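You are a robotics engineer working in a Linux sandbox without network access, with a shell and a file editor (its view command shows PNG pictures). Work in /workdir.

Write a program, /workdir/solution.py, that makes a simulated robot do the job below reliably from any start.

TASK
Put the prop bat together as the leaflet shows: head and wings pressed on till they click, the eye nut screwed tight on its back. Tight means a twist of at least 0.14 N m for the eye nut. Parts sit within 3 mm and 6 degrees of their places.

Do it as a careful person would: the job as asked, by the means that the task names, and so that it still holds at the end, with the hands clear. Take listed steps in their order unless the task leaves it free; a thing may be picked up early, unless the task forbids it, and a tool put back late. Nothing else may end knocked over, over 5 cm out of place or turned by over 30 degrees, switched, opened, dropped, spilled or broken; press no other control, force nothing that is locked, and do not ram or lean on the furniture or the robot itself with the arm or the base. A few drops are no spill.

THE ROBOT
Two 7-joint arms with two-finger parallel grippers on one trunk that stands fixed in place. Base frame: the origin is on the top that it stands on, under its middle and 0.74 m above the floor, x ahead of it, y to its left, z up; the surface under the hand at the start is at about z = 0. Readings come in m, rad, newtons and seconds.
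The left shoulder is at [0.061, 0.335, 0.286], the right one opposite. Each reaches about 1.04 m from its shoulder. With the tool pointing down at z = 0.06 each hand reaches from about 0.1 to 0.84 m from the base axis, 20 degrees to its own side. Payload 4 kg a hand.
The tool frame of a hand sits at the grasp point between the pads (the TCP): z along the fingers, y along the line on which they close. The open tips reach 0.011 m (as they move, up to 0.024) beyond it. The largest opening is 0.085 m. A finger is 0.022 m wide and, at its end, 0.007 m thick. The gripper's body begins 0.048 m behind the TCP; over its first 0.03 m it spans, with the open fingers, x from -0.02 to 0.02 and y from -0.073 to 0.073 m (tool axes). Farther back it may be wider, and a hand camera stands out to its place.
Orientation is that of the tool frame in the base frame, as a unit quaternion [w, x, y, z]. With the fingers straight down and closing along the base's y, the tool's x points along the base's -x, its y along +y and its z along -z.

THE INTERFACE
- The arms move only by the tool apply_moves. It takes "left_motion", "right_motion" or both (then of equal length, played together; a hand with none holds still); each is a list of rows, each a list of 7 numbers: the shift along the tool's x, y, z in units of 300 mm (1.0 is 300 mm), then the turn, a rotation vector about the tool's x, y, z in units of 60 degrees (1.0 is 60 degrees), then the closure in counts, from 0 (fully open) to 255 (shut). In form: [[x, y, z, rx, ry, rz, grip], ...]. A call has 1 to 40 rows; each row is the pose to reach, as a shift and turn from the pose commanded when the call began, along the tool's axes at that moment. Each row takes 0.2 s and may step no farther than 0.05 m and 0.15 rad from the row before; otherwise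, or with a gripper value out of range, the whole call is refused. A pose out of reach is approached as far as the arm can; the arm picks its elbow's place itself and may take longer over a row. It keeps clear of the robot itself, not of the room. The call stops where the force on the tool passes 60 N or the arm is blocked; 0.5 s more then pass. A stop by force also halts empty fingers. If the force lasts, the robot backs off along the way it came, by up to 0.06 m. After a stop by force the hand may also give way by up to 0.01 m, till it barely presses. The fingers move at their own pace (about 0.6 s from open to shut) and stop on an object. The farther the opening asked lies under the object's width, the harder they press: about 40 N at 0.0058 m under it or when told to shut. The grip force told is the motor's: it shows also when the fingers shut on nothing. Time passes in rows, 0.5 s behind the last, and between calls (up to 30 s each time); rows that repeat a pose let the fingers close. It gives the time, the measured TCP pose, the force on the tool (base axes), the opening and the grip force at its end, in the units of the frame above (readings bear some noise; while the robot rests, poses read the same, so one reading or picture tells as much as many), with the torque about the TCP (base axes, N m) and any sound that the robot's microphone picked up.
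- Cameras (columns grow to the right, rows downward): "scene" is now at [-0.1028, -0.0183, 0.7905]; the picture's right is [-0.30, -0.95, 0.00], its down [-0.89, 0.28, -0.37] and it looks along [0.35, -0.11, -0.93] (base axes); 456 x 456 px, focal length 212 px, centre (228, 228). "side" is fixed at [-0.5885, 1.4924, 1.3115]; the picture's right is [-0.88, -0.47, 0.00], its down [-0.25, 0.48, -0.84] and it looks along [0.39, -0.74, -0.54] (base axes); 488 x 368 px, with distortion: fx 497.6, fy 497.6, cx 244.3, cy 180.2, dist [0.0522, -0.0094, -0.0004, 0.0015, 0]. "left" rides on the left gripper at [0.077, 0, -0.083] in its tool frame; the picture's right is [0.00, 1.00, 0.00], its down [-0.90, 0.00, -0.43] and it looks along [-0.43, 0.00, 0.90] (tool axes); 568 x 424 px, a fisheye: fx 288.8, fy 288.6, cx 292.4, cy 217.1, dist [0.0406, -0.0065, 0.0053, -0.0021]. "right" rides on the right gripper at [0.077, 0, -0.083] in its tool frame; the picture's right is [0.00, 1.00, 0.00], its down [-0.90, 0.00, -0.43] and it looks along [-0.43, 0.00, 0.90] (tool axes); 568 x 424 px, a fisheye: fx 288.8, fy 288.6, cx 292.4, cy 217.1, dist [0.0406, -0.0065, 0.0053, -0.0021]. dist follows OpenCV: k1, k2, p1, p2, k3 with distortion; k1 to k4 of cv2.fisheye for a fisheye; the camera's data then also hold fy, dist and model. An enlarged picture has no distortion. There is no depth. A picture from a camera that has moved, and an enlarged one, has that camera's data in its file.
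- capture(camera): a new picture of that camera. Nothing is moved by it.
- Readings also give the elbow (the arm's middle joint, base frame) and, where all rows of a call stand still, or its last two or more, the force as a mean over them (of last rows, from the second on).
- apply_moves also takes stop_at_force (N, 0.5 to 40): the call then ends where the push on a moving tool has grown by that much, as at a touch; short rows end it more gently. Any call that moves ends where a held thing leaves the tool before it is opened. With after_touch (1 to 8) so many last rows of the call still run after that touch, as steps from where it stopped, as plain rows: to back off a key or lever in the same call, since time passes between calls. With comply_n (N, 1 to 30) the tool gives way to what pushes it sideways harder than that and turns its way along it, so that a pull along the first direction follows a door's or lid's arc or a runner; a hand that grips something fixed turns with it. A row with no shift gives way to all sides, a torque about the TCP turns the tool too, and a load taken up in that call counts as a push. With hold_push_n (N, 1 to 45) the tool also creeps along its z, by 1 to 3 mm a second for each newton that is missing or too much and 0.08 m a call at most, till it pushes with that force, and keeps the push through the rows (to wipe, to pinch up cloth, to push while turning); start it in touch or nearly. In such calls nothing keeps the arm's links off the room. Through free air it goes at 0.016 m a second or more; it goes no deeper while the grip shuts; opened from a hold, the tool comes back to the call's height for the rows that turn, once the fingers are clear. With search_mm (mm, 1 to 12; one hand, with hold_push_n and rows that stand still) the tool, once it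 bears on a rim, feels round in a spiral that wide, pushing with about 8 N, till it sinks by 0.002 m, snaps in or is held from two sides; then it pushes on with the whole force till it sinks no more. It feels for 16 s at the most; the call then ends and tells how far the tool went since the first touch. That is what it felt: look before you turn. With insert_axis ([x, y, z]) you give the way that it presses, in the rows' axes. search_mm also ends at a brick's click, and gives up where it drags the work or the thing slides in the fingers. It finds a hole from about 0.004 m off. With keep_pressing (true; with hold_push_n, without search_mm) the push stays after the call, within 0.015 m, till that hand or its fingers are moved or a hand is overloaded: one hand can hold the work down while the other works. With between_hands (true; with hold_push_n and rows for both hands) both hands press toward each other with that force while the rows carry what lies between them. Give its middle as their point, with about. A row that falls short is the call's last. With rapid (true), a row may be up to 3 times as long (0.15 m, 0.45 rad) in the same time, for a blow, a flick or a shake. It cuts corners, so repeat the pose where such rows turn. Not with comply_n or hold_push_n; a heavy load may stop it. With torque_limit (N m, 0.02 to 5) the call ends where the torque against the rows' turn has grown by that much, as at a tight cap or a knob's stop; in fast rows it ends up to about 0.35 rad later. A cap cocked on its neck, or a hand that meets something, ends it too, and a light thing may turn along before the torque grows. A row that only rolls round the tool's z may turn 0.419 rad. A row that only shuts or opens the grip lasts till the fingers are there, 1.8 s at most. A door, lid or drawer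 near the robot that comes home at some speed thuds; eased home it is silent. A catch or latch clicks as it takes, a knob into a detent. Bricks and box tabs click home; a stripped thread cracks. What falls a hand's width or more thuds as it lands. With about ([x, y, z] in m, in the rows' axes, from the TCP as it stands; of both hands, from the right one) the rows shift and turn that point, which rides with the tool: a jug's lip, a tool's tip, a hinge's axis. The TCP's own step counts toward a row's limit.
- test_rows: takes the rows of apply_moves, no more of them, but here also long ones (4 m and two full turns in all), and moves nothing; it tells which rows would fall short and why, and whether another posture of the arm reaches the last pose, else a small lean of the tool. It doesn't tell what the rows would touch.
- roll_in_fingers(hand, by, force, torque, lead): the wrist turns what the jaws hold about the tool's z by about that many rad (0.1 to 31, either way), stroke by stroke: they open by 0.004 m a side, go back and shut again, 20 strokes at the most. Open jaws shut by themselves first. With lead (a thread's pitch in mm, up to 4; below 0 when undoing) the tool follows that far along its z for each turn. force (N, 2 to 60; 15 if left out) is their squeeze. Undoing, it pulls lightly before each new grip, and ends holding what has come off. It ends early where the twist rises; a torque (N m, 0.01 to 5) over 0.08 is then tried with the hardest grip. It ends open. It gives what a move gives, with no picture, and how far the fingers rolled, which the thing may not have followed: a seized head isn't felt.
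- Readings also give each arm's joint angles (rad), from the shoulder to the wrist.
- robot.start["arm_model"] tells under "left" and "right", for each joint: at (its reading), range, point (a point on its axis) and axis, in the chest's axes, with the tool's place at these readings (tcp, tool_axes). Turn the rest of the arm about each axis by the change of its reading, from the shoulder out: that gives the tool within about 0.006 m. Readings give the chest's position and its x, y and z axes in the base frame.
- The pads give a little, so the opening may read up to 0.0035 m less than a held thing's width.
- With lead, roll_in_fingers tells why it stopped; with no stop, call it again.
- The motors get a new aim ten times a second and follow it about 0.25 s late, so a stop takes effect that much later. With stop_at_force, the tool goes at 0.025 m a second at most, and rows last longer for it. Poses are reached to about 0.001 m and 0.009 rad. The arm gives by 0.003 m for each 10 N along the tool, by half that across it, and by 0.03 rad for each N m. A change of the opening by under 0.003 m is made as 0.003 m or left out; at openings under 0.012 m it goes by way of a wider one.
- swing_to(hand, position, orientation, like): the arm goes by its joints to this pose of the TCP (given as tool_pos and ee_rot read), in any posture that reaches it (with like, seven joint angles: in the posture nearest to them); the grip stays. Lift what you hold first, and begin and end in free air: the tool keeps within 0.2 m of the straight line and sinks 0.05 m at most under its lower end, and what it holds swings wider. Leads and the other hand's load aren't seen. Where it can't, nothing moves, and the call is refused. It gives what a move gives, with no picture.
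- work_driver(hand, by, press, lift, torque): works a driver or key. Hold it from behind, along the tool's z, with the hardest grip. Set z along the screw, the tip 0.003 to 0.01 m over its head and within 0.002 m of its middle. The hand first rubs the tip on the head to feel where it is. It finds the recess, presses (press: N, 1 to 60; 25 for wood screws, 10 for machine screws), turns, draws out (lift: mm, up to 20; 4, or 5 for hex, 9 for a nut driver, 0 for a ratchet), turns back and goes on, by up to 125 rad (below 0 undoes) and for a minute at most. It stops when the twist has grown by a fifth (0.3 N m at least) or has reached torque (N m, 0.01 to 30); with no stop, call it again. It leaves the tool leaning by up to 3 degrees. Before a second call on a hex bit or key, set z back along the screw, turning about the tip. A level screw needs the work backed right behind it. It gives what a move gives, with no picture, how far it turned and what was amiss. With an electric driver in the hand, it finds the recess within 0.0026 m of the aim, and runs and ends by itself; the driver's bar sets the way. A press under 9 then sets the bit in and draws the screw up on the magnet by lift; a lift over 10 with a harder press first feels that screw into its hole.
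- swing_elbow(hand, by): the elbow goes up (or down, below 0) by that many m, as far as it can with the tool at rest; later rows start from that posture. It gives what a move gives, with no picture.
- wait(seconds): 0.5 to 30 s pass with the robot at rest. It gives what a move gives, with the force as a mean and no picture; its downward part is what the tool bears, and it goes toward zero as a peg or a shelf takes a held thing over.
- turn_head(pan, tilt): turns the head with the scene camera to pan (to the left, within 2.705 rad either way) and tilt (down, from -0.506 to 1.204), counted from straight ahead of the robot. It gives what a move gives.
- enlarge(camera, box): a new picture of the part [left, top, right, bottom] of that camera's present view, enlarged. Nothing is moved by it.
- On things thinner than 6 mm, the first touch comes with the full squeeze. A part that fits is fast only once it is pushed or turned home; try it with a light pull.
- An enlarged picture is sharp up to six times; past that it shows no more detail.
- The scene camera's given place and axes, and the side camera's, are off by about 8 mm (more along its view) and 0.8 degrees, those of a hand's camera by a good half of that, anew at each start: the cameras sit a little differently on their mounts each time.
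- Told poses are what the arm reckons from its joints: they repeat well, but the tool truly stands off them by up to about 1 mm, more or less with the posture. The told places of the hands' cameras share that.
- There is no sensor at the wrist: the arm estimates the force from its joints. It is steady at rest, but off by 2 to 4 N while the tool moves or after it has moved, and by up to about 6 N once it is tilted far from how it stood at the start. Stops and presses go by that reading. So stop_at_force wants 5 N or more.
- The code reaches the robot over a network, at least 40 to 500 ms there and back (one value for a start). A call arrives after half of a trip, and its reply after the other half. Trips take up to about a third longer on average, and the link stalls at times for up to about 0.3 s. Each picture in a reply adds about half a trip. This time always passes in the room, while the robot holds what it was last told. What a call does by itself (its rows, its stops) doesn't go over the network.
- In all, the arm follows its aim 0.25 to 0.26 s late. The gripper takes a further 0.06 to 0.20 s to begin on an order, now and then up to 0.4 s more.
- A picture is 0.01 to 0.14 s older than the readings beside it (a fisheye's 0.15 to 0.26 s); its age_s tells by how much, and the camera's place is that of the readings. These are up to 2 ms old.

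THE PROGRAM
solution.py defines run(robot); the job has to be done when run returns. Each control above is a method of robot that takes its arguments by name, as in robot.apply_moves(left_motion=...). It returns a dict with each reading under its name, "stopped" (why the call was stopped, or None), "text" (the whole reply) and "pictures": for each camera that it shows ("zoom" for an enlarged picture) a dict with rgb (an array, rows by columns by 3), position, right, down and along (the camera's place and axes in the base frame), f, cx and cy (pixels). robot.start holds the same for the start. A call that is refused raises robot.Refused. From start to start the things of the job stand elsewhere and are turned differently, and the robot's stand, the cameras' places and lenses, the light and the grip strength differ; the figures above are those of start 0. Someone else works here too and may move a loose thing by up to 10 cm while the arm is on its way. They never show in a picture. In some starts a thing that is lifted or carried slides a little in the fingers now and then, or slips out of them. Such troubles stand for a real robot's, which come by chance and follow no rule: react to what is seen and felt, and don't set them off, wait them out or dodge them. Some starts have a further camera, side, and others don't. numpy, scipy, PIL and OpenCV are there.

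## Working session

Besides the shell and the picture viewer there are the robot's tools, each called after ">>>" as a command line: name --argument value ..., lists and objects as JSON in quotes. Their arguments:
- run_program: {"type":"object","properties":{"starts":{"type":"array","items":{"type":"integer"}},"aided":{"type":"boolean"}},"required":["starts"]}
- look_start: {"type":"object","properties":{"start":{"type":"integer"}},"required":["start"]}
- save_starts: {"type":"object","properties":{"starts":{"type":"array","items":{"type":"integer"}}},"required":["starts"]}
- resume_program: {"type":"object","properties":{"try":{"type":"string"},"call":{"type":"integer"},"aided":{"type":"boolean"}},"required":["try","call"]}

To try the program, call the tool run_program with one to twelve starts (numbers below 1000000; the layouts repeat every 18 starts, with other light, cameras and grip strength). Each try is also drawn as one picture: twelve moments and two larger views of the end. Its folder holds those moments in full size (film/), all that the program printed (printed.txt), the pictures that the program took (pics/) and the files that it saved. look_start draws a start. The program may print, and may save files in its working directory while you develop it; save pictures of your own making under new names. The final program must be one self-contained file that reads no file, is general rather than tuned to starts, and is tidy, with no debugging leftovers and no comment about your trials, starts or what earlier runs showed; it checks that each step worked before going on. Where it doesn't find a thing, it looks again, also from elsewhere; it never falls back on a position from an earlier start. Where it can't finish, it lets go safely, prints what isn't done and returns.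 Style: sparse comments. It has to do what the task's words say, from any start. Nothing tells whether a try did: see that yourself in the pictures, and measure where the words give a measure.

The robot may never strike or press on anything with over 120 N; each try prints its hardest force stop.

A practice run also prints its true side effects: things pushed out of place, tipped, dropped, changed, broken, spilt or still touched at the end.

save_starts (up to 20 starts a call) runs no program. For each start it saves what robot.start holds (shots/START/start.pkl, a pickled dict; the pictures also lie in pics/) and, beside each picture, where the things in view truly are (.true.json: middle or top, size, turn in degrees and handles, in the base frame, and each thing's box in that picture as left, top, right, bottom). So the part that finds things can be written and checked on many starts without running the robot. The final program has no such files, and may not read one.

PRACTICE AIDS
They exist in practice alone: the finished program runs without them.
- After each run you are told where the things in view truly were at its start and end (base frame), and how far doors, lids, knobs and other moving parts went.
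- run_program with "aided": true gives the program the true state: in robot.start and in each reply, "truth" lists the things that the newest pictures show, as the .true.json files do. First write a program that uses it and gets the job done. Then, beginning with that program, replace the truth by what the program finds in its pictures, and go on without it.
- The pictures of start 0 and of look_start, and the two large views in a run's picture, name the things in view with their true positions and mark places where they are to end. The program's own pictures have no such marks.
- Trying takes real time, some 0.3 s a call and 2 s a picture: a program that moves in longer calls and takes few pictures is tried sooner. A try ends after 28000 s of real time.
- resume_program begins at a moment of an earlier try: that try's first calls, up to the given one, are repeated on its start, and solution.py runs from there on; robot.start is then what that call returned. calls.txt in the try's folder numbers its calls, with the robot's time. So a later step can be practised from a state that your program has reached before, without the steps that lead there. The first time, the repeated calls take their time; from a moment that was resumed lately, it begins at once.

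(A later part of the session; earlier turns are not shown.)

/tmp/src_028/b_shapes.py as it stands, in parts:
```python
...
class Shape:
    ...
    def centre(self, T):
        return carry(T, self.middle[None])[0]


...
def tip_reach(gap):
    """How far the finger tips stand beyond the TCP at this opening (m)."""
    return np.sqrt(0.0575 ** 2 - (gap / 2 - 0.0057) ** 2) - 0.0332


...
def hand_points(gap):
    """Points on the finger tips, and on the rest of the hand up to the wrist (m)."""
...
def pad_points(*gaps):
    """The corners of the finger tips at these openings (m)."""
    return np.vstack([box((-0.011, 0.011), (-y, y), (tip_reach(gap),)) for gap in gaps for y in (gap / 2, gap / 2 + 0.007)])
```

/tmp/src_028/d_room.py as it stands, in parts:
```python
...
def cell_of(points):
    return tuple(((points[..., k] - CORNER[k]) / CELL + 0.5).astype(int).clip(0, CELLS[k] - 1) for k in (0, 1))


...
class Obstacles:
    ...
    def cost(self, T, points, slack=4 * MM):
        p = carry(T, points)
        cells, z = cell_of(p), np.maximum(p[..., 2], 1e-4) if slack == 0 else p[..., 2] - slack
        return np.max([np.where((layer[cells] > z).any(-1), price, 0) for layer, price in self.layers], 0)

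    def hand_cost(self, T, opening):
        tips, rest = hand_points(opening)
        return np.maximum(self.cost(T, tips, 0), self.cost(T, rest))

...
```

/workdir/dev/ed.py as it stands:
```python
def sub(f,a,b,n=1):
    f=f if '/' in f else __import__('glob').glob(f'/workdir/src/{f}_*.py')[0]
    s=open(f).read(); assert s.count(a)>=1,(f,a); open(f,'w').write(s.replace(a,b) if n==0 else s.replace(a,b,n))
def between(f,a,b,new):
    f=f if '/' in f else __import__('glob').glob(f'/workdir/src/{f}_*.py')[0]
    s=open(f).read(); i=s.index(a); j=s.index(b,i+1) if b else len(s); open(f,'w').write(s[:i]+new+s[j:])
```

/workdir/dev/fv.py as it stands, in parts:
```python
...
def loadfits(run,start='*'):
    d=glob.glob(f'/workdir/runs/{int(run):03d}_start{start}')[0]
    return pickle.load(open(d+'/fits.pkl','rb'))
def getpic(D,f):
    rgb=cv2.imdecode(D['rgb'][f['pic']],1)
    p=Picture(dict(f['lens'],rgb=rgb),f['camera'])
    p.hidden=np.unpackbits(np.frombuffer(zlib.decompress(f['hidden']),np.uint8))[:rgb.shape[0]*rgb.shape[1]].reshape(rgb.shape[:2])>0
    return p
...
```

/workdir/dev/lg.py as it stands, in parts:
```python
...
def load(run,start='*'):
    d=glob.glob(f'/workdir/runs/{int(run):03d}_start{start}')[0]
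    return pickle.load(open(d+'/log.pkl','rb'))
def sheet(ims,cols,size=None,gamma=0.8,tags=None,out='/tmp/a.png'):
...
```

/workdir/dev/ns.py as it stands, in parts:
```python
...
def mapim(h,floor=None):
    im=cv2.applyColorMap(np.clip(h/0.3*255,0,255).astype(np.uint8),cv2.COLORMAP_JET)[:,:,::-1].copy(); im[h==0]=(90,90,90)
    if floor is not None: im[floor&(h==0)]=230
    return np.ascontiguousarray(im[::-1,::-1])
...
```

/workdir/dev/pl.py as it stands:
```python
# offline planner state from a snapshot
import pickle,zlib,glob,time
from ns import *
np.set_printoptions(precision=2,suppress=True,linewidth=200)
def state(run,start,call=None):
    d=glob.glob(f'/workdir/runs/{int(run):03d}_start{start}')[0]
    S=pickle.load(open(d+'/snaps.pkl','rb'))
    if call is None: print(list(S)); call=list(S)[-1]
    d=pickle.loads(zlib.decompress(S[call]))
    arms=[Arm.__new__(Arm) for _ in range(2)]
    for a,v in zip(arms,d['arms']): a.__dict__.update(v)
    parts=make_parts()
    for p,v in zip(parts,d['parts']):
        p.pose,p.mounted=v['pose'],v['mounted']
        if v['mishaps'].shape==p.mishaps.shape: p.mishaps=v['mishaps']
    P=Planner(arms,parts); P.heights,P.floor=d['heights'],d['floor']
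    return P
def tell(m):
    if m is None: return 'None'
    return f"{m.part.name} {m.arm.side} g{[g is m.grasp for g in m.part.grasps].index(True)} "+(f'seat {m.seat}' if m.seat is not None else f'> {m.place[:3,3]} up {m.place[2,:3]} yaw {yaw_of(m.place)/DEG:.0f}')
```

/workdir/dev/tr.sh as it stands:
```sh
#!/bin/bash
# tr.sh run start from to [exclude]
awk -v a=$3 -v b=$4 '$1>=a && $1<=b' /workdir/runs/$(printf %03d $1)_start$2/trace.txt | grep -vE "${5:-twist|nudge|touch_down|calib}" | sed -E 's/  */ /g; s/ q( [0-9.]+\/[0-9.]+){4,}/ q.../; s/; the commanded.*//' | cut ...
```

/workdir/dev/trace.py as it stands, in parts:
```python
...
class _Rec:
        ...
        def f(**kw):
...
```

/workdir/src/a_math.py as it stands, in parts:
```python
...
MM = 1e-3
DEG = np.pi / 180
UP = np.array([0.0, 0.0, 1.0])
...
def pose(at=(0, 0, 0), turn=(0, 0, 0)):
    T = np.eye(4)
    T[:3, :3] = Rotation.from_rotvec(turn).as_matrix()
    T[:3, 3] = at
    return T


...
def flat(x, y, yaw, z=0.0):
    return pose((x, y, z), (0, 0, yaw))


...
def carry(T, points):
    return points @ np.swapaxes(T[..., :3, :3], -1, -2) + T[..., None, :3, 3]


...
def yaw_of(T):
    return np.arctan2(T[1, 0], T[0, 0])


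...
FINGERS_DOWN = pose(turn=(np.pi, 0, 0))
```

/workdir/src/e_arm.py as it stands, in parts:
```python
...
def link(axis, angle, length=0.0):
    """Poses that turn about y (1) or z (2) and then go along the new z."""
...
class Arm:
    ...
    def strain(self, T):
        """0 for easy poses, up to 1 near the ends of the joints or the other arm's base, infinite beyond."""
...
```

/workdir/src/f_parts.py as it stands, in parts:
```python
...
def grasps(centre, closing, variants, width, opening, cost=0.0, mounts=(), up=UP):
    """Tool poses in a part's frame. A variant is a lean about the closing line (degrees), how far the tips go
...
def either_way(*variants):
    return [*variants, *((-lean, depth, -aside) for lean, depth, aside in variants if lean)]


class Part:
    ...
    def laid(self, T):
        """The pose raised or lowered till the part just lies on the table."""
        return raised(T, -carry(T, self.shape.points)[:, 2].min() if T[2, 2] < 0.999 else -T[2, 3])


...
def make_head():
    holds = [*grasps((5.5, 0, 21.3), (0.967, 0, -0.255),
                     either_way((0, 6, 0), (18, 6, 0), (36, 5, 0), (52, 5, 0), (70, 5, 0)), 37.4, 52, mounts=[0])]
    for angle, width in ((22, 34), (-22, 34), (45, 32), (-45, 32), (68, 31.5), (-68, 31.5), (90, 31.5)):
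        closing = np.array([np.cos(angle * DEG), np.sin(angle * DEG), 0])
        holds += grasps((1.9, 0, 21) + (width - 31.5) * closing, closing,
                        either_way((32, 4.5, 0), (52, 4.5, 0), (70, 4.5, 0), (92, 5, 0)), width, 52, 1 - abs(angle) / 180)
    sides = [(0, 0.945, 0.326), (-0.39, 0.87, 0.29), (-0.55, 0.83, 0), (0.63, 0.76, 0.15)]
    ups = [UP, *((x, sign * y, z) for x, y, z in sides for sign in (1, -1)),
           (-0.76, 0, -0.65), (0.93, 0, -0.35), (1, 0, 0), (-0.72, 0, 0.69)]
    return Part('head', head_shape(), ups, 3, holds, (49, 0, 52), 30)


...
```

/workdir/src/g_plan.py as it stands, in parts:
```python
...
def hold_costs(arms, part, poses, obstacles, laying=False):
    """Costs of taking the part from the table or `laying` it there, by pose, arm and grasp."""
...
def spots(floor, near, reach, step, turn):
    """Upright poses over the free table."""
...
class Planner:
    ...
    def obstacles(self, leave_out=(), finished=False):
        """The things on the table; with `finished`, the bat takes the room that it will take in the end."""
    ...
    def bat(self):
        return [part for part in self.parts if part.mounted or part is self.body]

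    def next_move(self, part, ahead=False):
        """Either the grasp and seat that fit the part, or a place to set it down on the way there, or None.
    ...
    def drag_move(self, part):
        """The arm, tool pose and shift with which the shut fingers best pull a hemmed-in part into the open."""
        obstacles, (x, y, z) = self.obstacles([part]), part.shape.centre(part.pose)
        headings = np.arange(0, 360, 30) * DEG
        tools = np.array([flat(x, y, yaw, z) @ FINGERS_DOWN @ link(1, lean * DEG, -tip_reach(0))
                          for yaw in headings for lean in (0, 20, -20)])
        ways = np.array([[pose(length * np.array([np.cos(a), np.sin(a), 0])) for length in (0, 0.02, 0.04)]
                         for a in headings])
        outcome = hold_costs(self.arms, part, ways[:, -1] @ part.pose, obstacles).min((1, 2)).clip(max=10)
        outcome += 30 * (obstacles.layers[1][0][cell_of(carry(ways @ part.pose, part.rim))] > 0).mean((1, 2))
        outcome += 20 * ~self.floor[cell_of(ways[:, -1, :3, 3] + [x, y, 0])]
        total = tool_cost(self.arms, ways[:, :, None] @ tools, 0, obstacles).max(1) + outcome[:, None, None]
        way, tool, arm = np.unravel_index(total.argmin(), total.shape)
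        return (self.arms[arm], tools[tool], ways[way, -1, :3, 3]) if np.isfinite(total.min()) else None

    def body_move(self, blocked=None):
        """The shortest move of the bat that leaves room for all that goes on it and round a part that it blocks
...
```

>>> run_program --starts '[1,7,9,14,2,12]' --aided true

```text
start 1: the program ran to its end; ended at 1290 s after 697 calls; force stops 0; side effects: none; picture: runs/034_start1/film.png
truly, at the start (base frame, m): bat body middle [0.272, 0.119, 0.042], turned 90.0 degrees; bat head middle [0.348, -0.105, 0.016], turned 25.0 degrees; left bat wing middle [0.191, -0.168, 0.008], turned 129.0 degrees; right bat wing middle [0.361, -0.257, 0.008], turned 91.0 degrees; eye nut middle [0.425, -0.127, 0.006], turned -87.0 degrees; bat leaflet middle [0.605, 0.06, 0.133], turned -89.0 degrees; small headstone middle [0.33, 0.315, 0.044], turned -90.0 degrees
truly, at the end (base frame, m): bat body middle [0.19, 0.158, 0.042], turned 100.0 degrees; bat head middle [0.181, 0.214, 0.077], turned 99.0 degrees; left bat wing middle [0.097, 0.147, 0.066], turned 100.0 degrees; right bat wing middle [0.283, 0.178, 0.066], turned 99.0 degrees; eye nut middle [0.292, 0.256, 0.006], turned -33.0 degrees; tall picket middle [0.278, 0.753, 0.089], turned -90.0 degrees; tall picket middle [0.278, 0.697, 0.089], turned -90.0 degrees; short picket middle [0.222, 0.697, 0.074], turned -90.0 degrees
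dropped
dropped
dropped
dropped
dropped
dropped
dropped
Not done: eye nut

start 7: the program ran to its end; ended at 1939 s after 1058 calls; force stops 0; side effects: none; picture: runs/034_start7/film.png
truly, at the start (base frame, m): bat body middle [0.351, -0.086, 0.042], turned -83.0 degrees; bat head middle [0.372, 0.059, 0.016], turned 174.0 degrees; left bat wing middle [0.186, -0.155, 0.008], turned -180.0 degrees; right bat wing middle [0.348, 0.193, 0.008], turned 92.0 degrees; eye nut middle [0.301, 0.077, 0.006], turned 175.0 degrees; small headstone middle [0.33, 0.315, 0.044], turned -90.0 degrees; bat leaflet middle [0.578, 0.067, 0.133], turned -87.0 degrees; finial middle [0.267, 0.287, 0.024], turned 90.0 degrees; finial middle [0.267, 0.345, 0.024], turned 90.0 degrees; finial middle [0.211, 0.287, 0.024], turned 90.0 degrees; finial middle [0.211, 0.345, 0.024], turned 90.0 degrees; fence leaflet middle [0.613, 0.52, 0.133], turned -90.0 degrees; fence cross rail middle [0.33, 0.52, 0.006], turned -90.0 degrees
truly, at the end (base frame, m): bat body middle [0.352, -0.2, 0.042], turned 160.0 degrees; bat head middle [0.299, -0.181, 0.077], turned 161.0 degrees; left bat wing middle [0.316, -0.288, 0.066], turned 161.0 degrees; right bat wing middle [0.38, -0.11, 0.066], turned 159.0 degrees; eye nut middle [0.391, -0.181, 0.03], turned -19.0 degrees; tall picket middle [0.278, 0.753, 0.089], turned -90.0 degrees; tall picket middle [0.278, 0.697, 0.089], turned -90.0 degrees; short picket middle [0.222, 0.753, 0.074], turned -90.0 degrees; short picket middle [0.222, 0.697, 0.074], turned -90.0 degrees
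the body is not where it was
dropped
dropped
dropped
the left wing is not where it was
dropped
dropped
dropped
dropped
Not done: eye nut

start 9: the program ran to its end; ended at 3002 s after 1001 calls; force stops 0; side effects: none; picture: runs/034_start9/film.png
truly, at the start (base frame, m): bat body middle [0.277, 0.16, 0.042], turned 34.0 degrees; bat head middle [0.358, -0.043, 0.016], turned -77.0 degrees; left bat wing middle [0.163, -0.174, 0.008], turned -178.0 degrees; right bat wing middle [0.415, -0.159, 0.008], turned 1.0 degrees; eye nut middle [0.289, -0.273, 0.006], turned -6.0 degrees; bat leaflet middle [0.626, -0.155, 0.133], turned -91.0 degrees; small headstone middle [0.33, 0.315, 0.044], turned -90.0 degrees; finial middle [0.267, 0.287, 0.024], turned 90.0 degrees
truly, at the end (base frame, m): bat body middle [0.269, 0.162, 0.042], turned -61.0 degrees; bat head middle [0.51, -0.054, 0.013], turned 169.0 degrees; left bat wing middle [0.163, -0.174, 0.008], turned -178.0 degrees; right bat wing middle [0.415, -0.159, 0.008], turned 1.0 degrees; eye nut middle [0.289, -0.273, 0.006], turned -6.0 degrees; tall picket middle [0.278, 0.753, 0.089], turned -90.0 degrees; tall picket middle [0.278, 0.697, 0.089], turned -90.0 degrees; short picket middle [0.222, 0.753, 0.074], turned -90.0 degrees; short picket middle [0.222, 0.697, 0.074], turned -90.0 degrees
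dropped
dropped
the head is not where it was
the head is not where it was
the head is not where it was
the head is not where it was
the head is not where it was
the head is not where it was
the head is not where it was
the head is not where it was
the head is not where it was
Not done: head, left wing, right wing, eye nut

start 14: the program ran to its end; ended at 1561 s after 953 calls; force stops 0; side effects: none; picture: runs/034_start14/film.png
truly, at the start (base frame, m): bat body middle [0.171, 0.148, 0.042], turned 174.0 degrees; bat head middle [0.375, 0.145, 0.016], turned -93.0 degrees; left bat wing middle [0.086, -0.189, 0.008], turned -174.0 degrees; right bat wing middle [0.412, 0.008, 0.008], turned 50.0 degrees; eye nut middle [0.132, -0.013, 0.006], turned -120.0 degrees; small headstone middle [0.33, 0.265, 0.044], turned -90.0 degrees; fence leaflet middle [0.614, 0.47, 0.133], turned -90.0 degrees; finial middle [0.267, 0.295, 0.024], turned 90.0 degrees; finial middle [0.267, 0.237, 0.024], turned 90.0 degrees; bat leaflet middle [0.624, -0.066, 0.133], turned -92.0 degrees; fence cross rail middle [0.33, 0.47, 0.006], turned -90.0 degrees; finial middle [0.211, 0.295, 0.024], turned 90.0 degrees; finial middle [0.211, 0.237, 0.024], turned 90.0 degrees; tall picket middle [0.278, 0.647, 0.089], turned -90.0 degrees
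truly, at the end (base frame, m): bat body middle [0.33, -0.019, 0.042], turned -81.0 degrees; bat head middle [0.34, -0.074, 0.077], turned -80.0 degrees; left bat wing middle [0.424, -0.008, 0.066], turned -80.0 degrees; right bat wing middle [0.238, -0.038, 0.066], turned -81.0 degrees; eye nut middle [0.329, -0.008, 0.101], turned 175.0 degrees; tall picket middle [0.278, 0.703, 0.089], turned -90.0 degrees; tall picket middle [0.278, 0.647, 0.089], turned -90.0 degrees; short picket middle [0.222, 0.647, 0.074], turned -90.0 degrees
dropped
dropped
dropped
dropped
dropped
dropped
dropped
dropped
The bat is assembled.

start 2: the program ran to its end; ended at 2018 s after 1179 calls; force stops 0; side effects: none; picture: runs/034_start2/film.png
truly, at the start (base frame, m): bat body middle [0.15, -0.225, 0.042], turned -1.0 degrees; bat head middle [0.323, -0.244, 0.016], turned -115.0 degrees; left bat wing middle [0.176, -0.455, 0.008], turned -134.0 degrees; right bat wing middle [0.29, -0.072, 0.008], turned 164.0 degrees; eye nut middle [0.31, -0.425, 0.006], turned 90.0 degrees; bat leaflet middle [0.554, -0.225, 0.133], turned -84.0 degrees; small headstone middle [0.33, 0.115, 0.044], turned -90.0 degrees; finial middle [0.267, 0.087, 0.024], turned 90.0 degrees; finial middle [0.267, 0.145, 0.024], turned 90.0 degrees; finial middle [0.211, 0.087, 0.024], turned 90.0 degrees
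truly, at the end (base frame, m): bat body middle [0.151, -0.101, 0.042], turned 140.0 degrees; bat head middle [0.107, -0.066, 0.077], turned 139.0 degrees; left bat wing middle [0.087, -0.171, 0.066], turned 141.0 degrees; right bat wing middle [0.207, -0.025, 0.066], turned 140.0 degrees; eye nut middle [0.159, -0.108, 0.101], turned -115.0 degrees; tall picket middle [0.278, 0.553, 0.089], turned -90.0 degrees; short picket middle [0.222, 0.553, 0.074], turned -90.0 degrees; tall picket middle [0.278, 0.497, 0.089], turned -90.0 degrees; short picket middle [0.222, 0.497, 0.074], turned -90.0 degrees
dropped
dropped
dropped
dropped
dropped
the right wing is not where it was
dropped
dropped
dropped
The bat is assembled.

start 12: the program ran to its end; ended at 3013 s after 1419 calls; force stops 0; side effects: none; picture: runs/034_start12/film.png
truly, at the start (base frame, m): bat body middle [0.383, -0.009, 0.042], turned -91.0 degrees; bat head middle [0.276, 0.037, 0.016], turned 110.0 degrees; left bat wing middle [0.123, -0.186, 0.008], turned 40.0 degrees; right bat wing middle [0.22, 0.174, 0.008], turned -61.0 degrees; eye nut middle [0.419, -0.221, 0.006], turned -157.0 degrees; bat leaflet middle [0.563, 0.006, 0.133], turned -89.0 degrees; small headstone middle [0.33, 0.315, 0.044], turned -90.0 degrees; finial middle [0.267, 0.287, 0.024], turned 90.0 degrees; finial middle [0.267, 0.345, 0.024], turned 90.0 degrees; finial middle [0.211, 0.287, 0.024], turned 90.0 degrees; finial middle [0.211, 0.345, 0.024], turned 90.0 degrees
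truly, at the end (base frame, m): bat body middle [0.352, -0.12, 0.042], turned -160.0 degrees; bat head middle [0.299, -0.139, 0.077], turned -160.0 degrees; left bat wing middle [0.379, -0.21, 0.066], turned -160.0 degrees; right bat wing middle [0.315, -0.032, 0.066], turned -161.0 degrees; eye nut middle [0.32, -0.035, 0.068], turned 146.0 degrees; tall picket middle [0.278, 0.753, 0.089], turned -90.0 degrees; tall picket middle [0.278, 0.697, 0.089], turned -90.0 degrees; short picket middle [0.222, 0.753, 0.074], turned -90.0 degrees; short picket middle [0.222, 0.697, 0.074], turned -90.0 degrees
dropped
dropped
dropped
dropped
dropped
dropped
dropped
the eye nut was not gripped well
the left arm was held up
dropped
Not done: eye nut
```

```bash
cd /workdir && for s in 1 7 9 12; do echo "## $s"; n=$(grep DROP runs/034_start$s/trace.txt | tail -1 | awk '{print $1}'); W=150 dev/tr.sh 34 $s $n 2000 'twist|nudge|touch_down|calib|scan' | grep -vE 'examine -> (body|left wing|right wing)' | head -16; done
```

```text
## 1
 637 DROP eye nut [40. 35.6 60. ]
 641 SETBACK in screw_on dropped
 654 examine -> eye nut 0.81 [301. 272.3 9.7] y-32 t102 pic 81 q... err [-0.7 0.8 -0.3] yaw 1.2 tilt 102.1/102
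 654 NOPLAN next_move ['eye nut', False] 0s
 654 free eye nut
 654 NOPLAN next_move ['eye nut', False] 0s
 654 free eye nut
 654 lose eye nut
 660 examine -> eye nut 0.78 [301. 272.4 9.8] y-32 t102 pic 84 q... err [-0.6 0.8 -0.1] yaw 1.4 tilt 102.1/102
 661 examine -> eye nut 0.78 [300.9 272.3 9.8] y-32 t102 pic 85 q... err [-0.7 0.8 -0.1] yaw 1.3 tilt 102.1/102
 672 examine -> eye nut 0.26 [180.7 720.2 -0. ] y-167 t0 pic 88 q... err [-111.3 464.2 12.7] yaw -133.8 tilt 0.0/102
 692 examine -> eye nut 0.11 [ 258.2 -442.1 -0.1] y119 t0 pic 93 q... err [ -33.8 -698.1 12.6] yaw 151.6 tilt 0.0/102
 696 NOPLAN next_move ['eye nut', False] 0s
 696 free eye nut
 697 END [('head', True), ('left wing', True), ('right wing', True), ('eye nut', False)] False cpu 144 pics 94
## 7
 858 DROP eye nut [-16.2 31.1 60. ]
 859 EVENT apply_moves None ['heard: thud'] [32.3, 24.8]
 862 SETBACK in screw_on dropped
 921 examine -> eye nut 0.10 [ 433.3 -439.5 -0. ] y60 t0 pic 124 q... err [ -4.8 -182.5 -11.3] yaw -1.4 tilt 0.1/0
 922 examine -> eye nut 0.17 [ 135.5 -416.4 0. ] y-6 t0 pic 125 q... err [-302.5 -159.5 -11.3] yaw -66.7 tilt 0.0/0
 928 examine -> eye nut 0.24 [48.1 50.5 -0. ] y160 t0 pic 127 q... err [-389.9 307.5 -11.3] yaw 99.3 tilt 0.0/0
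 929 examine -> eye nut 0.13 [ 655.9 -228.6 9.8] y169 t102 pic 128 q... err [221.5 46.3 -24.1] yaw 107.7 tilt 102.0/0
 944 examine -> eye nut 0.28 [466.4 192.4 -0. ] y117 t0 pic 132 q... err [ 28.4 449.4 -11.3] yaw 55.7 tilt 0.0/0
 948 SLOW body_move ['eye nut'] 6s
 948 step body right g0 > [ 350. -200. 0.] y160 t0
 963 take -> z 73.8 F [-3.3 3. 2.9] gap 37.2 g 31 off [-0.1 0. 0. ] [-0. -0.1 -0.3] q3 -0.0
 967 in_hand -> pic 135 q 0.91/0.61 moved [ 0.2 -0. 0.2] [ 0.2 -0.1 0. ] err [0.7 0.3 0.1] yaw 0.1 tilt 0.3/0 gap 37.2
 996 REFUSED swing_to it found no way there; nothing moved
1030 examine -> eye nut 0.08 [ 433.1 -416.4 -0. ] y-176 t0 pic 149 q... err [ 42.1 -235.4 -11.3] yaw -157.2 tilt 0.0/0
1031 examine -> eye nut 0.14 [ 157.8 -428.7 -0. ] y141 t0 pic 150 q... err [-233.2 -247.7 -11.3] yaw 160.3 tilt 0.0/0
1037 examine -> eye nut 0.24 [48.6 50.7 -0. ] y160 t0 pic 152 q... err [-342.4 231.7 -11.3] yaw 179.2 tilt 0.0/0
## 9
 204 DROP head [25.9 10.4 60. ]
 208 SETBACK in press_on dropped
 221 examine -> head 0.99 [519.3 -24.4 11.5] y177 t76 pic 33 q... err [-0.9 2.4 0.9] yaw 0.2 tilt 75.6/76
 221 NOPLAN next_move ['head', False] 0s
 221 free head
 221 NOPLAN next_move ['head', False] 0s
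 221 free head
 221 lose head
 228 examine -> head 0.98 [520.2 -24.5 12.6] y176 t78 pic 36 q... err [-0.1 2.2 1.2] yaw -0.8 tilt 77.6/76
 234 examine -> head 0.99 [518.7 -23.5 11.4] y177 t76 pic 38 q... err [-1.6 3.2 0.8] yaw 0.1 tilt 75.8/76
 239 examine -> head 0.92 [515.7 -24.3 10.6] y177 t76 pic 40 q 0.92/1.00 err [-4.5 2.4 -0.1] yaw 0.0 tilt 76.1/76
 245 examine -> head 0.98 [520.6 -25.8 12.5] y176 t76 pic 42 q... err [0.1 1. 1.6] yaw -0.8 tilt 76.5/76
 250 examine -> head 0.19 [257.5 285.3 12.7] y83 t78 pic 44 q... err [-228.7 339.9 0.9] yaw -94.3 tilt 78.0/76
 265 NOPLAN next_move ['head', False] 0s
 265 free head
 265 drag head right [505.2 -39.8 37.4] y120 t160 [-40. 0. 0.]
## 12
1095 DROP eye nut [-46.3 47.7 60. ]
1099 SETBACK in screw_on dropped
1130 examine -> eye nut 0.32 [ 172.3 -414.5 -0. ] y3 t0 pic 120 q... err [-187.7 -339.5 -49.3] yaw -142.7 tilt 0.0/102
1146 examine -> eye nut 0.27 [182.9 716.8 -0. ] y118 t0 pic 124 q... err [-177.1 791.8 -49.3] yaw -27.5 tilt 0.0/102
1153 examine -> eye nut 0.25 [461.5 -0.1 -0. ] y86 t0 pic 127 q... err [101.5 74.9 -49.3] yaw -60.4 tilt 0.0/102
1159 examine -> eye nut 0.19 [48.4 51.3 0. ] y159 t0 pic 129 q... err [-311.6 126.3 -49.3] yaw 13.2 tilt 0.0/102
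1160 examine -> eye nut 0.25 [ 461.7 -132. -0. ] y-84 t0 pic 130 q... err [101.7 -57. -49.3] yaw 129.5 tilt 0.0/102
1165 examine -> eye nut 0.12 [ 612.1 -210.6 -0. ] y155 t0 pic 132 q... err [ 252.1 -135.6 -49.3] yaw 9.1 tilt 0.0/102
1171 examine -> eye nut 0.29 [21.5 46.4 -0. ] y180 t0 pic 134 q... err [-338.5 121.4 -49.3] yaw 34.0 tilt 0.0/102
1176 examine -> eye nut 0.08 [ 449.1 -440.7 0. ] y-152 t0 pic 136 q... err [ 89.1 -365.7 -49.3] yaw 62.2 tilt 0.1/102
1177 examine -> eye nut 0.20 [ 144.2 -416.6 -0.1] y156 t0 pic 137 q... err [-215.8 -341.6 -49.4] yaw 10.1 tilt 0.0/102
1192 SLOW body_move ['eye nut'] 8s
1192 step body left g1 > [ 270. -220. 0.] y-160 t0
1210 take -> z 75.2 F [1. 0.8 0.8] gap 37.2 g 36 off [ 0.5 -0. 0.9] [0. 0.1 0.2] q3 -0.0
1214 in_hand -> pic 142 q... moved [0. 0. 0.] [-0. 0. 0.] err [-0.8 0. 0.9] yaw 0.1 tilt 0.6/0 gap 37.2
1265 examine -> eye nut 0.40 [179.2 708.7 0.1] y-21 t0 pic 152 q... err [-61.8 842.7 -49.2] yaw -166.3 tilt 0.0/102
```

```bash
cd /workdir/dev && python - <<'E'
from fv import *
ims=[]
for s,n,c in ((1,81,(0.292,0.256)),(9,33,(0.51,-0.054))):
    D=loadfits(34,s); f=[f for f in D['fits'] if f['pic']==n][0]; ims.append(getpic(D,f).data['rgb'])
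    i,j=cell_of(np.array([*c,0])); h=D['heights'].astype(float)[i-20:i+21,j-20:j+21]
    im=mapim(h); im=cv2.resize(im,None,fx=8,fy=8,interpolation=cv2.INTER_NEAREST); cv2.circle(im,(164,164),24,(255,255,255),1); ims.append(im)
sheet(ims,4,size=330)
E
cd ..; W=150 dev/tr.sh 34 9 265 420 'twist|calib|scan' | grep -vE 'examine -> (body|left wing|right wing)' | head -40
```

```text
 265 NOPLAN next_move ['head', False] 0s
 265 free head
 265 drag head right [505.2 -39.8 37.4] y120 t160 [-40. 0. 0.]
 271 examine -> head 0.99 [521.8 -26.4 11.5] y177 t75 pic 48 q 0.99/1.00 err [1.4 0.5 1.2] yaw 0.3 tilt 75.2/76
 277 nudge -> [-0. -0. -1.] z 64.3 F [-0.5 2. -0.6] gap 0.0 g 30
 278 nudge -> [-0. -0. -1.] z 63.0 F [ 1. 0.2 -1.7] gap 0.0 g 31
 279 nudge -> [-0. -0. -1.] z 62.3 F [-0.7 1.1 -0.5] gap 0.0 g 30
 280 nudge -> [-0. -0. -1.] z 62.4 F [-0.8 1.1 -0.4] gap 0.0 g 30
 281 nudge -> [-0. -0. -1.] z 61.0 F [-0.3 1.9 -0.1] gap 0.0 g 31
 282 nudge -> [-0. -0. -1.] z 60.0 F [ 1.3 2. -0.6] gap 0.0 g 31
 283 nudge -> [-0. -0. -1.] z 59.1 F [2.5 0.9 0.8] gap 0.0 g 31
 284 nudge -> [-0. -0. -1.] z 57.9 F [2.2 1.2 1.2] gap 0.0 g 31
 285 nudge -> [-0. -0. -1.] z 57.0 F [1.9 0.1 1.9] gap 0.0 g 31
 286 nudge -> [-0. -0. -1.] z 55.8 F [ 0.7 -0.7 0.7] gap 0.0 g 30
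 287 nudge -> [-0. -0. -1.] z 54.8 F [ 1.2 0.9 -0.3] gap 0.0 g 30
 288 nudge -> [-0. -0. -1.] z 54.0 F [0.7 1. 1.4] gap 0.0 g 28
 289 nudge -> [-0. -0. -1.] z 53.9 F [0.3 1.4 3. ] gap 0.0 g 28
 290 nudge -> [-0. -0. -1.] z 53.8 F [-0.1 1.5 4.8] gap 0.0 g 28
 291 nudge -> [0. 0. 2.4] z 54.7 F [0.8 1. 0.7] gap 0.0 g 31
 291 touch_down -> pads at 27.5
 292 nudge -> [-0. -0. -2.] z 53.6 F [1.3 2.8 1.9] gap 0.0 g 30
 293 nudge -> [-40. 0. 0.] z 52.4 F [-0.3 -0.4 1.5] gap 0.0 g 30
 294 nudge -> [ 0. 0. 40.] z 92.7 F [ 1.5 0.4 -0.2] gap 0.0 g 30
 294 step head left g44 > [430. -20. 0.] y-30 t0
 303 examine -> head 0.10 [497.8 -65.3 -0.4] y-149 t5 pic 49 q... err [-13.7 -14.3 11.7] yaw 42.6 tilt 4.8/90
 303 lose head
 303 SETBACK in take the head is not where it was
 311 examine -> head 0.97 [519.5 -27.8 17.4] y167 t91 pic 52 q... err [0.9 2. 1. ] yaw -0.9 tilt 90.9/90
 317 examine -> head 0.91 [514.6 -27.9 16.4] y169 t90 pic 54 q 0.91/1.00 err [-3.7 1.8 0.7] yaw 0.7 tilt 89.8/90
 322 examine -> head 0.98 [517.8 -25.9 16.9] y168 t90 pic 56 q... err [-0.6 3.8 1.3] yaw 0.4 tilt 89.5/90
 328 examine -> head 0.95 [519.8 -28.3 17.7] y167 t90 pic 58 q... err [1. 1.5 1.6] yaw -0.8 tilt 90.2/90
 333 examine -> head 0.20 [274.5 301.3 33. ] y66 t137 pic 60 q... err [-237. 341.6 -1.6] yaw -101.8 tilt 137.1/90
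 348 NOPLAN next_move ['head', False] 0s
 348 free head
 348 drag head right [504.2 -42.2 36.8] y120 t160 [-40. 0. 0.]
 354 examine -> head 0.98 [520.2 -29.2 17.4] y168 t90 pic 64 q 0.98/1.00 err [1.8 0.6 1.4] yaw -0.1 tilt 90.2/90
 360 nudge -> [-0. -0. -1.] z 59.3 F [0.8 0.1 0.6] gap 0.0 g 31
 361 nudge -> [-0. -0. -1.] z 58.3 F [0.2 1.3 1.4] gap 0.0 g 30
 362 nudge -> [-0. -0. -1.] z 57.2 F [ 0.5 1. -0.5] gap 0.0 g 30
 363 nudge -> [-0. -0. -1.] z 57.3 F [ 0.5 1.1 -0.6] gap 0.0 g 30
```

View /tmp/a.png

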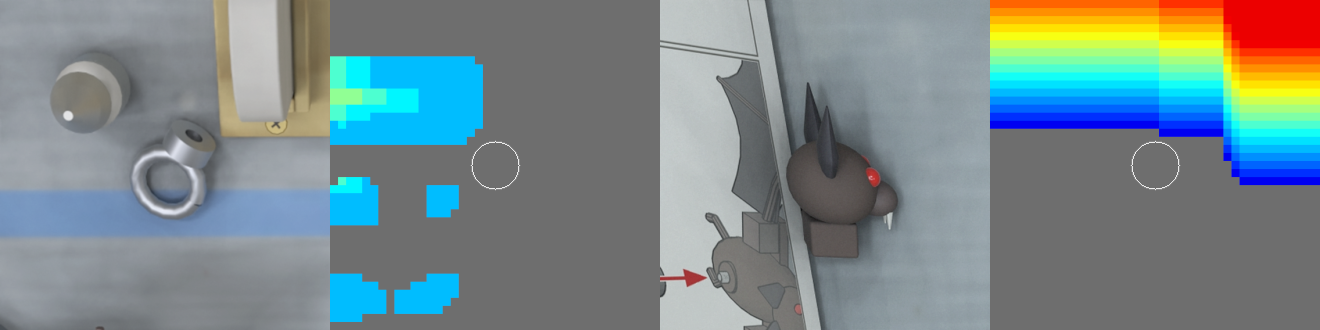

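```bash
cd /workdir/dev && cat > /tmp/e.py <<'E'
from ed import *
sub('f','''    sides = [(0, 0.945''','''    for sign in (1, -1):  # from the socket to the ears, for a head that lies along a wall
        holds += grasps((0, -3.85 * sign, 24.6), (0, -0.42 * sign, 0.91), either_way((0, 6, 0), (25, 4, 0), (45, 3, 0)),
                        54, 64, 2, up=(0, sign, 0))
        holds += grasps((-1, 0, 24.6), UP, either_way((0, 7, 0), (35, 12, 0), (60, 14, 0)), 49.4, 60, 2, up=(sign, 0, 0))
    sides = [(0, 0.945''')
sub('g','for lean in (0, 20, -20)]','for lean in (0, 20, -20, 40, -40)]')
E
python - < /tmp/e.py; python - <<'E'
from pl import *
P=state(34,1); n=P.parts[4]; n.pose=n.laid(flat(0.301,0.2723,-32*DEG)@pose(turn=(102*DEG,0,0))); print(n.shape.centre(n.pose))
w=P.drag_move(n); print(w and (w[0].side,w[1],w[2]))
P=state(34,9); h=P.parts[1]
D=pickle.load(open('../runs/034_start9/fits.pkl','rb'))
for pic in (33,52):
    f=max([f for f in D['fits'] if f['pic']==pic],key=lambda f:f['result'][1]); h.pose=f['result'][0]; print(h.pose[2,:3],len(h.grasps),tell(P.next_move(h)))
    print([(k,round(carry(h.pose@g.pose,pad_points(g.width,g.opening))[:,2].min()/MM,1),round(np.degrees(np.arccos(-(h.pose@g.pose)[2,2])))) for k,g in enumerate(h.grasps) if k>=130 and k%2==0 and (h.pose@g.pose)[2,2]<-0.4])
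E
```

```text
[49, 77, 119, 156, 192, 229, 259, 303, 384, 417, 457, 496, 523, 531, 567, 618]
[0.29 0.26 0.01]
None
[51, 79, 116, 156, 185, 294, 374, 452, 531, 609, 688, 766, 843, 922]
[-0.5  -0.83  0.25] 170 None
[(144, np.float64(-6.0), 62), (150, np.float64(-0.5), 31), (152, np.float64(5.2), 9), (154, np.float64(4.5), 16), (156, np.float64(-1.0), 55), (160, np.float64(-2.7), 60), (166, np.float64(-4.8), 28), (168, np.float64(-3.5), 14)]
[-0.55 -0.83 -0.02] 170 None
[(144, np.float64(0.9), 64), (150, np.float64(-9.3), 41), (152, np.float64(-4.3), 24), (154, np.float64(-2.9), 23), (156, np.float64(-10.2), 64), (160, np.float64(4.0), 56), (166, np.float64(1.8), 21), (168, np.float64(2.3), 4)]
```

```bash
cd /workdir/dev && python - <<'E'
from pl import *
P=state(34,9); h=P.parts[1]
D=pickle.load(open('../runs/034_start9/fits.pkl','rb'))
for pic in (33,52):
    f=max([f for f in D['fits'] if f['pic']==pic],key=lambda f:f['result'][1]); h.pose=f['result'][0]; O=P.obstacles([h])
    for k in (150,151,152,153,154,155,160,161,166,167,168,169):
        g=h.grasps[k]; T=h.pose@g.pose; tips,rest=hand_points(g.opening)
        bad=[(np.round(p/MM).tolist(),round(O.layers[2][0][cell_of(q)]/MM),round(q[2]/MM)) for p,q in zip(np.vstack([tips,rest]),carry(T,np.vstack([tips,rest]))) if O.layers[2][0][cell_of(q)]>max(q[2]-0.004,0)]
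        print(pic,k,T[:3,2],round(T[2,1],2),[a.strain(T) for a in P.arms],len(bad),bad[:2])
P=state(34,1); n=P.parts[4]; n.pose=n.laid(flat(0.301,0.2723,-32*DEG)@pose(turn=(102*DEG,0,0))); O=P.obstacles([n]); x,y,z=n.shape.centre(n.pose)
tips,rest=hand_points(0)
for yaw in range(0,360,30):
  for lean in (-40,40):
    T=flat(x,y,yaw*DEG,z)@FINGERS_DOWN@link(1,lean*DEG,-tip_reach(0))
    if T[1,2]>0.3:
        bad=[(np.round(p/MM).tolist(),round(O.layers[2][0][cell_of(q)]/MM),round(q[2]/MM)) for p,q in zip(np.vstack([tips,rest]),carry(T,np.vstack([tips,rest]))) if O.layers[2][0][cell_of(q)]>max(q[2]-0.004,0)]
        print(yaw,lean,[a.strain(T) for a in P.arms],len(bad),bad[:3])
E
```

```text
[51, 79, 116, 156, 185, 294, 374, 452, 531, 609, 688, 766, 843, 922]
33 150 [ 0.5   0.12 -0.86] -0.12 [array(0.), array(inf)] 3 [([11.0, 32.0, 18.0], 34, 13), ([11.0, 44.0, 18.0], 34, 11)]
33 151 [ 0.5   0.12 -0.86] 0.12 [array(0.), array(0.5)] 3 [([-11.0, -32.0, 18.0], 34, 13), ([-11.0, -44.0, 18.0], 34, 11)]
33 152 [ 0.09  0.12 -0.99] -0.12 [array(0.), array(0.06)] 20 [([11.0, 32.0, 18.0], 34, 10), ([11.0, 44.0, 18.0], 34, 8)]
33 153 [ 0.09  0.12 -0.99] 0.12 [array(0.), array(0.5)] 8 [([-11.0, -32.0, 18.0], 34, 10), ([-11.0, -44.0, 18.0], 34, 8)]
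33 154 [-0.26  0.11 -0.96] -0.12 [array(0.32), array(0.)] 50 [([11.0, 32.0, 18.0], 34, 7), ([11.0, 32.0, -0.0], 34, 24)]
33 155 [-0.26  0.11 -0.96] 0.12 [array(0.32), array(0.94)] 39 [([-11.0, -32.0, 18.0], 34, 7), ([-11.0, -32.0, -0.0], 34, 24)]
33 160 [-0.87  0.04 -0.5 ] 0.25 [array(inf), array(inf)] 108 [([0.0, -30.0, 1.0], 34, 17), ([0.0, -42.0, 1.0], 34, 14)]
33 161 [-0.87  0.04 -0.5 ] -0.25 [array(inf), array(inf)] 101 [([-11.0, 30.0, 1.0], 48, 8), ([-11.0, 42.0, 1.0], 48, 5)]
33 166 [-0.44 -0.14 -0.88] 0.25 [array(0.32), array(0.3)] 57 [([11.0, -30.0, 1.0], 34, 13), ([11.0, -42.0, 1.0], 34, 11)]
33 167 [-0.44 -0.14 -0.88] -0.25 [array(inf), array(0.3)] 46 [([-11.0, 30.0, 1.0], 34, 13), ([-11.0, 42.0, 1.0], 34, 11)]
33 168 [-0.03 -0.25 -0.97] 0.25 [array(0.), array(0.)] 24 [([11.0, -42.0, 19.0], 34, -4), ([11.0, -42.0, 1.0], 34, 14)]
33 169 [-0.03 -0.25 -0.97] -0.25 [array(inf), array(0.)] 12 [([-11.0, 42.0, 19.0], 34, -4), ([-11.0, 42.0, 1.0], 34, 14)]
52 150 [ 0.58  0.31 -0.75] -0.36 [array(0.), array(inf)] 7 [([11.0, 32.0, 18.0], 34, 5), ([11.0, 44.0, 18.0], 34, 1)]
52 151 [ 0.58  0.31 -0.75] 0.36 [array(0.), array(inf)] 5 [([-11.0, -32.0, 18.0], 34, 5), ([-11.0, -44.0, 18.0], 34, 1)]
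52 152 [ 0.19  0.36 -0.91] -0.36 [array(0.05), array(0.49)] 26 [([0.0, 44.0, -0.0], 34, 13), ([11.0, 32.0, 18.0], 34, 3)]
52 153 [ 0.19  0.36 -0.91] 0.36 [array(0.05), array(0.49)] 15 [([-11.0, -32.0, 18.0], 34, 3), ([-11.0, -44.0, 18.0], 34, -2)]
52 154 [-0.16  0.35 -0.92] -0.36 [array(0.77), array(0.)] 48 [([0.0, 44.0, -0.0], 48, 14), ([11.0, 32.0, 18.0], 34, 0)]
52 155 [-0.16  0.35 -0.92] 0.36 [array(0.77), array(inf)] 37 [([-11.0, -32.0, 18.0], 34, 0), ([-11.0, -32.0, -0.0], 34, 17)]
52 160 [-0.81  0.19 -0.55] -0.02 [array(inf), array(inf)] 107 [([0.0, -42.0, 1.0], 34, 25), ([11.0, -30.0, 1.0], 48, 16)]
52 161 [-0.81  0.19 -0.55] 0.02 [array(inf), array(inf)] 97 [([-11.0, 30.0, 1.0], 48, 16), ([-11.0, 42.0, 1.0], 48, 16)]
52 166 [-0.35  0.09 -0.93] -0.02 [array(0.55), array(0.01)] 54 [([11.0, -30.0, 1.0], 34, 22), ([11.0, -42.0, 1.0], 34, 22)]
52 167 [-0.35  0.09 -0.93] 0.02 [array(0.55), array(0.21)] 43 [([-11.0, 30.0, 1.0], 34, 22), ([-11.0, 42.0, 1.0], 34, 22)]
52 168 [ 0.07  0.   -1.  ] -0.02 [array(0.), array(0.)] 23 [([11.0, -30.0, 19.0], 34, 7), ([11.0, -42.0, 19.0], 34, 7)]
52 169 [ 0.07  0.   -1.  ] 0.02 [array(0.15), array(0.)] 11 [([-11.0, 30.0, 19.0], 34, 7), ([-11.0, 42.0, 19.0], 34, 7)]
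[49, 77, 119, 156, 192, 229, 259, 303, 384, 417, 457, 496, 523, 531, 567, 618]
30 40 [array(inf), array(0.04)] 14 [([-14.0, 28.0, -16.0], 61, 28), ([-16.0, 45.0, -45.0], 60, 49), ([0.0, 45.0, -45.0], 61, 59)]
60 40 [array(inf), array(inf)] 7 [([-14.0, 28.0, -16.0], 60, 28), ([-16.0, 45.0, -45.0], 61, 49), ([0.0, 45.0, -45.0], 60, 59)]
90 40 [array(inf), array(0.25)] 4 [([-16.0, 45.0, -45.0], 60, 49), ([-20.0, -32.0, -68.0], 60, 64), ([-20.0, 32.0, -68.0], 60, 64)]
120 40 [array(inf), array(0.)] 5 [([-14.0, -28.0, -16.0], 61, 28), ([-16.0, -45.0, -45.0], 61, 49), ([0.0, -45.0, -45.0], 61, 59)]
150 40 [array(inf), array(0.04)] 10 [([14.0, 17.0, -6.0], 90, 38), ([-14.0, -28.0, -16.0], 61, 28), ([-14.0, 28.0, -16.0], 90, 28)]
210 -40 [array(inf), array(0.04)] 17 [([14.0, -28.0, -16.0], 61, 28), ([0.0, -45.0, -45.0], 61, 59), ([16.0, -45.0, -45.0], 60, 49)]
240 -40 [array(0.45), array(inf)] 11 [([14.0, -28.0, -16.0], 60, 28), ([0.0, -45.0, -45.0], 60, 59), ([16.0, -45.0, -45.0], 61, 49)]
270 -40 [array(0.), array(0.21)] 4 [([16.0, -45.0, -45.0], 60, 49), ([20.0, -32.0, -68.0], 60, 64), ([20.0, 32.0, -68.0], 60, 64)]
300 -40 [array(0.), array(0.)] 5 [([14.0, 28.0, -16.0], 61, 28), ([0.0, 45.0, -45.0], 61, 59), ([16.0, 45.0, -45.0], 61, 49)]
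330 -40 [array(0.), array(0.04)] 10 [([-14.0, -17.0, -6.0], 90, 38), ([-14.0, -28.0, -16.0], 90, 46), ([14.0, -28.0, -16.0], 90, 28)]
```

```bash
cd /workdir/dev && python - <<'E'
from pl import *
P=state(34,1); n=P.parts[4]; n.pose=n.laid(flat(0.301,0.2723,-32*DEG)@pose(turn=(102*DEG,0,0))); b=P.body
print([p.mounted for p in P.parts], b.pose[:3,3], yaw_of(b.pose)/DEG)
O=P.obstacles([b,*P.parts[2:4]])
print(hold_costs(P.arms,b,b.pose[None],O)[0])
for k,g in enumerate(b.grasps):
    T=b.pose@g.pose; print(k,[float(a.strain(T)) for a in P.arms],O.hand_cost(T,g.opening))
rim = np.vstack([carry(part.seat, part.rim) for part in P.bat()])
others=P.obstacles(P.bat()); poses=spots(P.floor,b.pose[:3,3],0.2,0.02,20); print(len(poses),(others.cost(poses,rim,0)<1).sum())
print(tell(P.body_move(n)))
E
```

```text
[49, 77, 119, 156, 192, 229, 259, 303, 384, 417, 457, 496, 523, 531, 567, 618]
[False, True, True, True, False] [0.19 0.16 0.  ] 99.70328917747223
[[ inf  inf 0.03  inf 0.08  inf  inf  inf  inf  inf]
 [0.45 0.   0.64 0.64 0.3   inf 0.99 0.91  inf  inf]]
0 [inf, 0.34914988155057003] 0.0
1 [inf, 0.0] 0.0
2 [0.005680623240694206, 0.5564999906416725] 0.0
3 [inf, 0.5564999906416725] 0.0
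4 [0.0, 0.1835447867427753] 0.0
5 [inf, inf] 0.0
6 [inf, 0.7559684667661775] 0.0
7 [inf, 0.6805350012360637] 0.0
8 [inf, inf] inf
9 [inf, inf] inf
3348 1481
None
```

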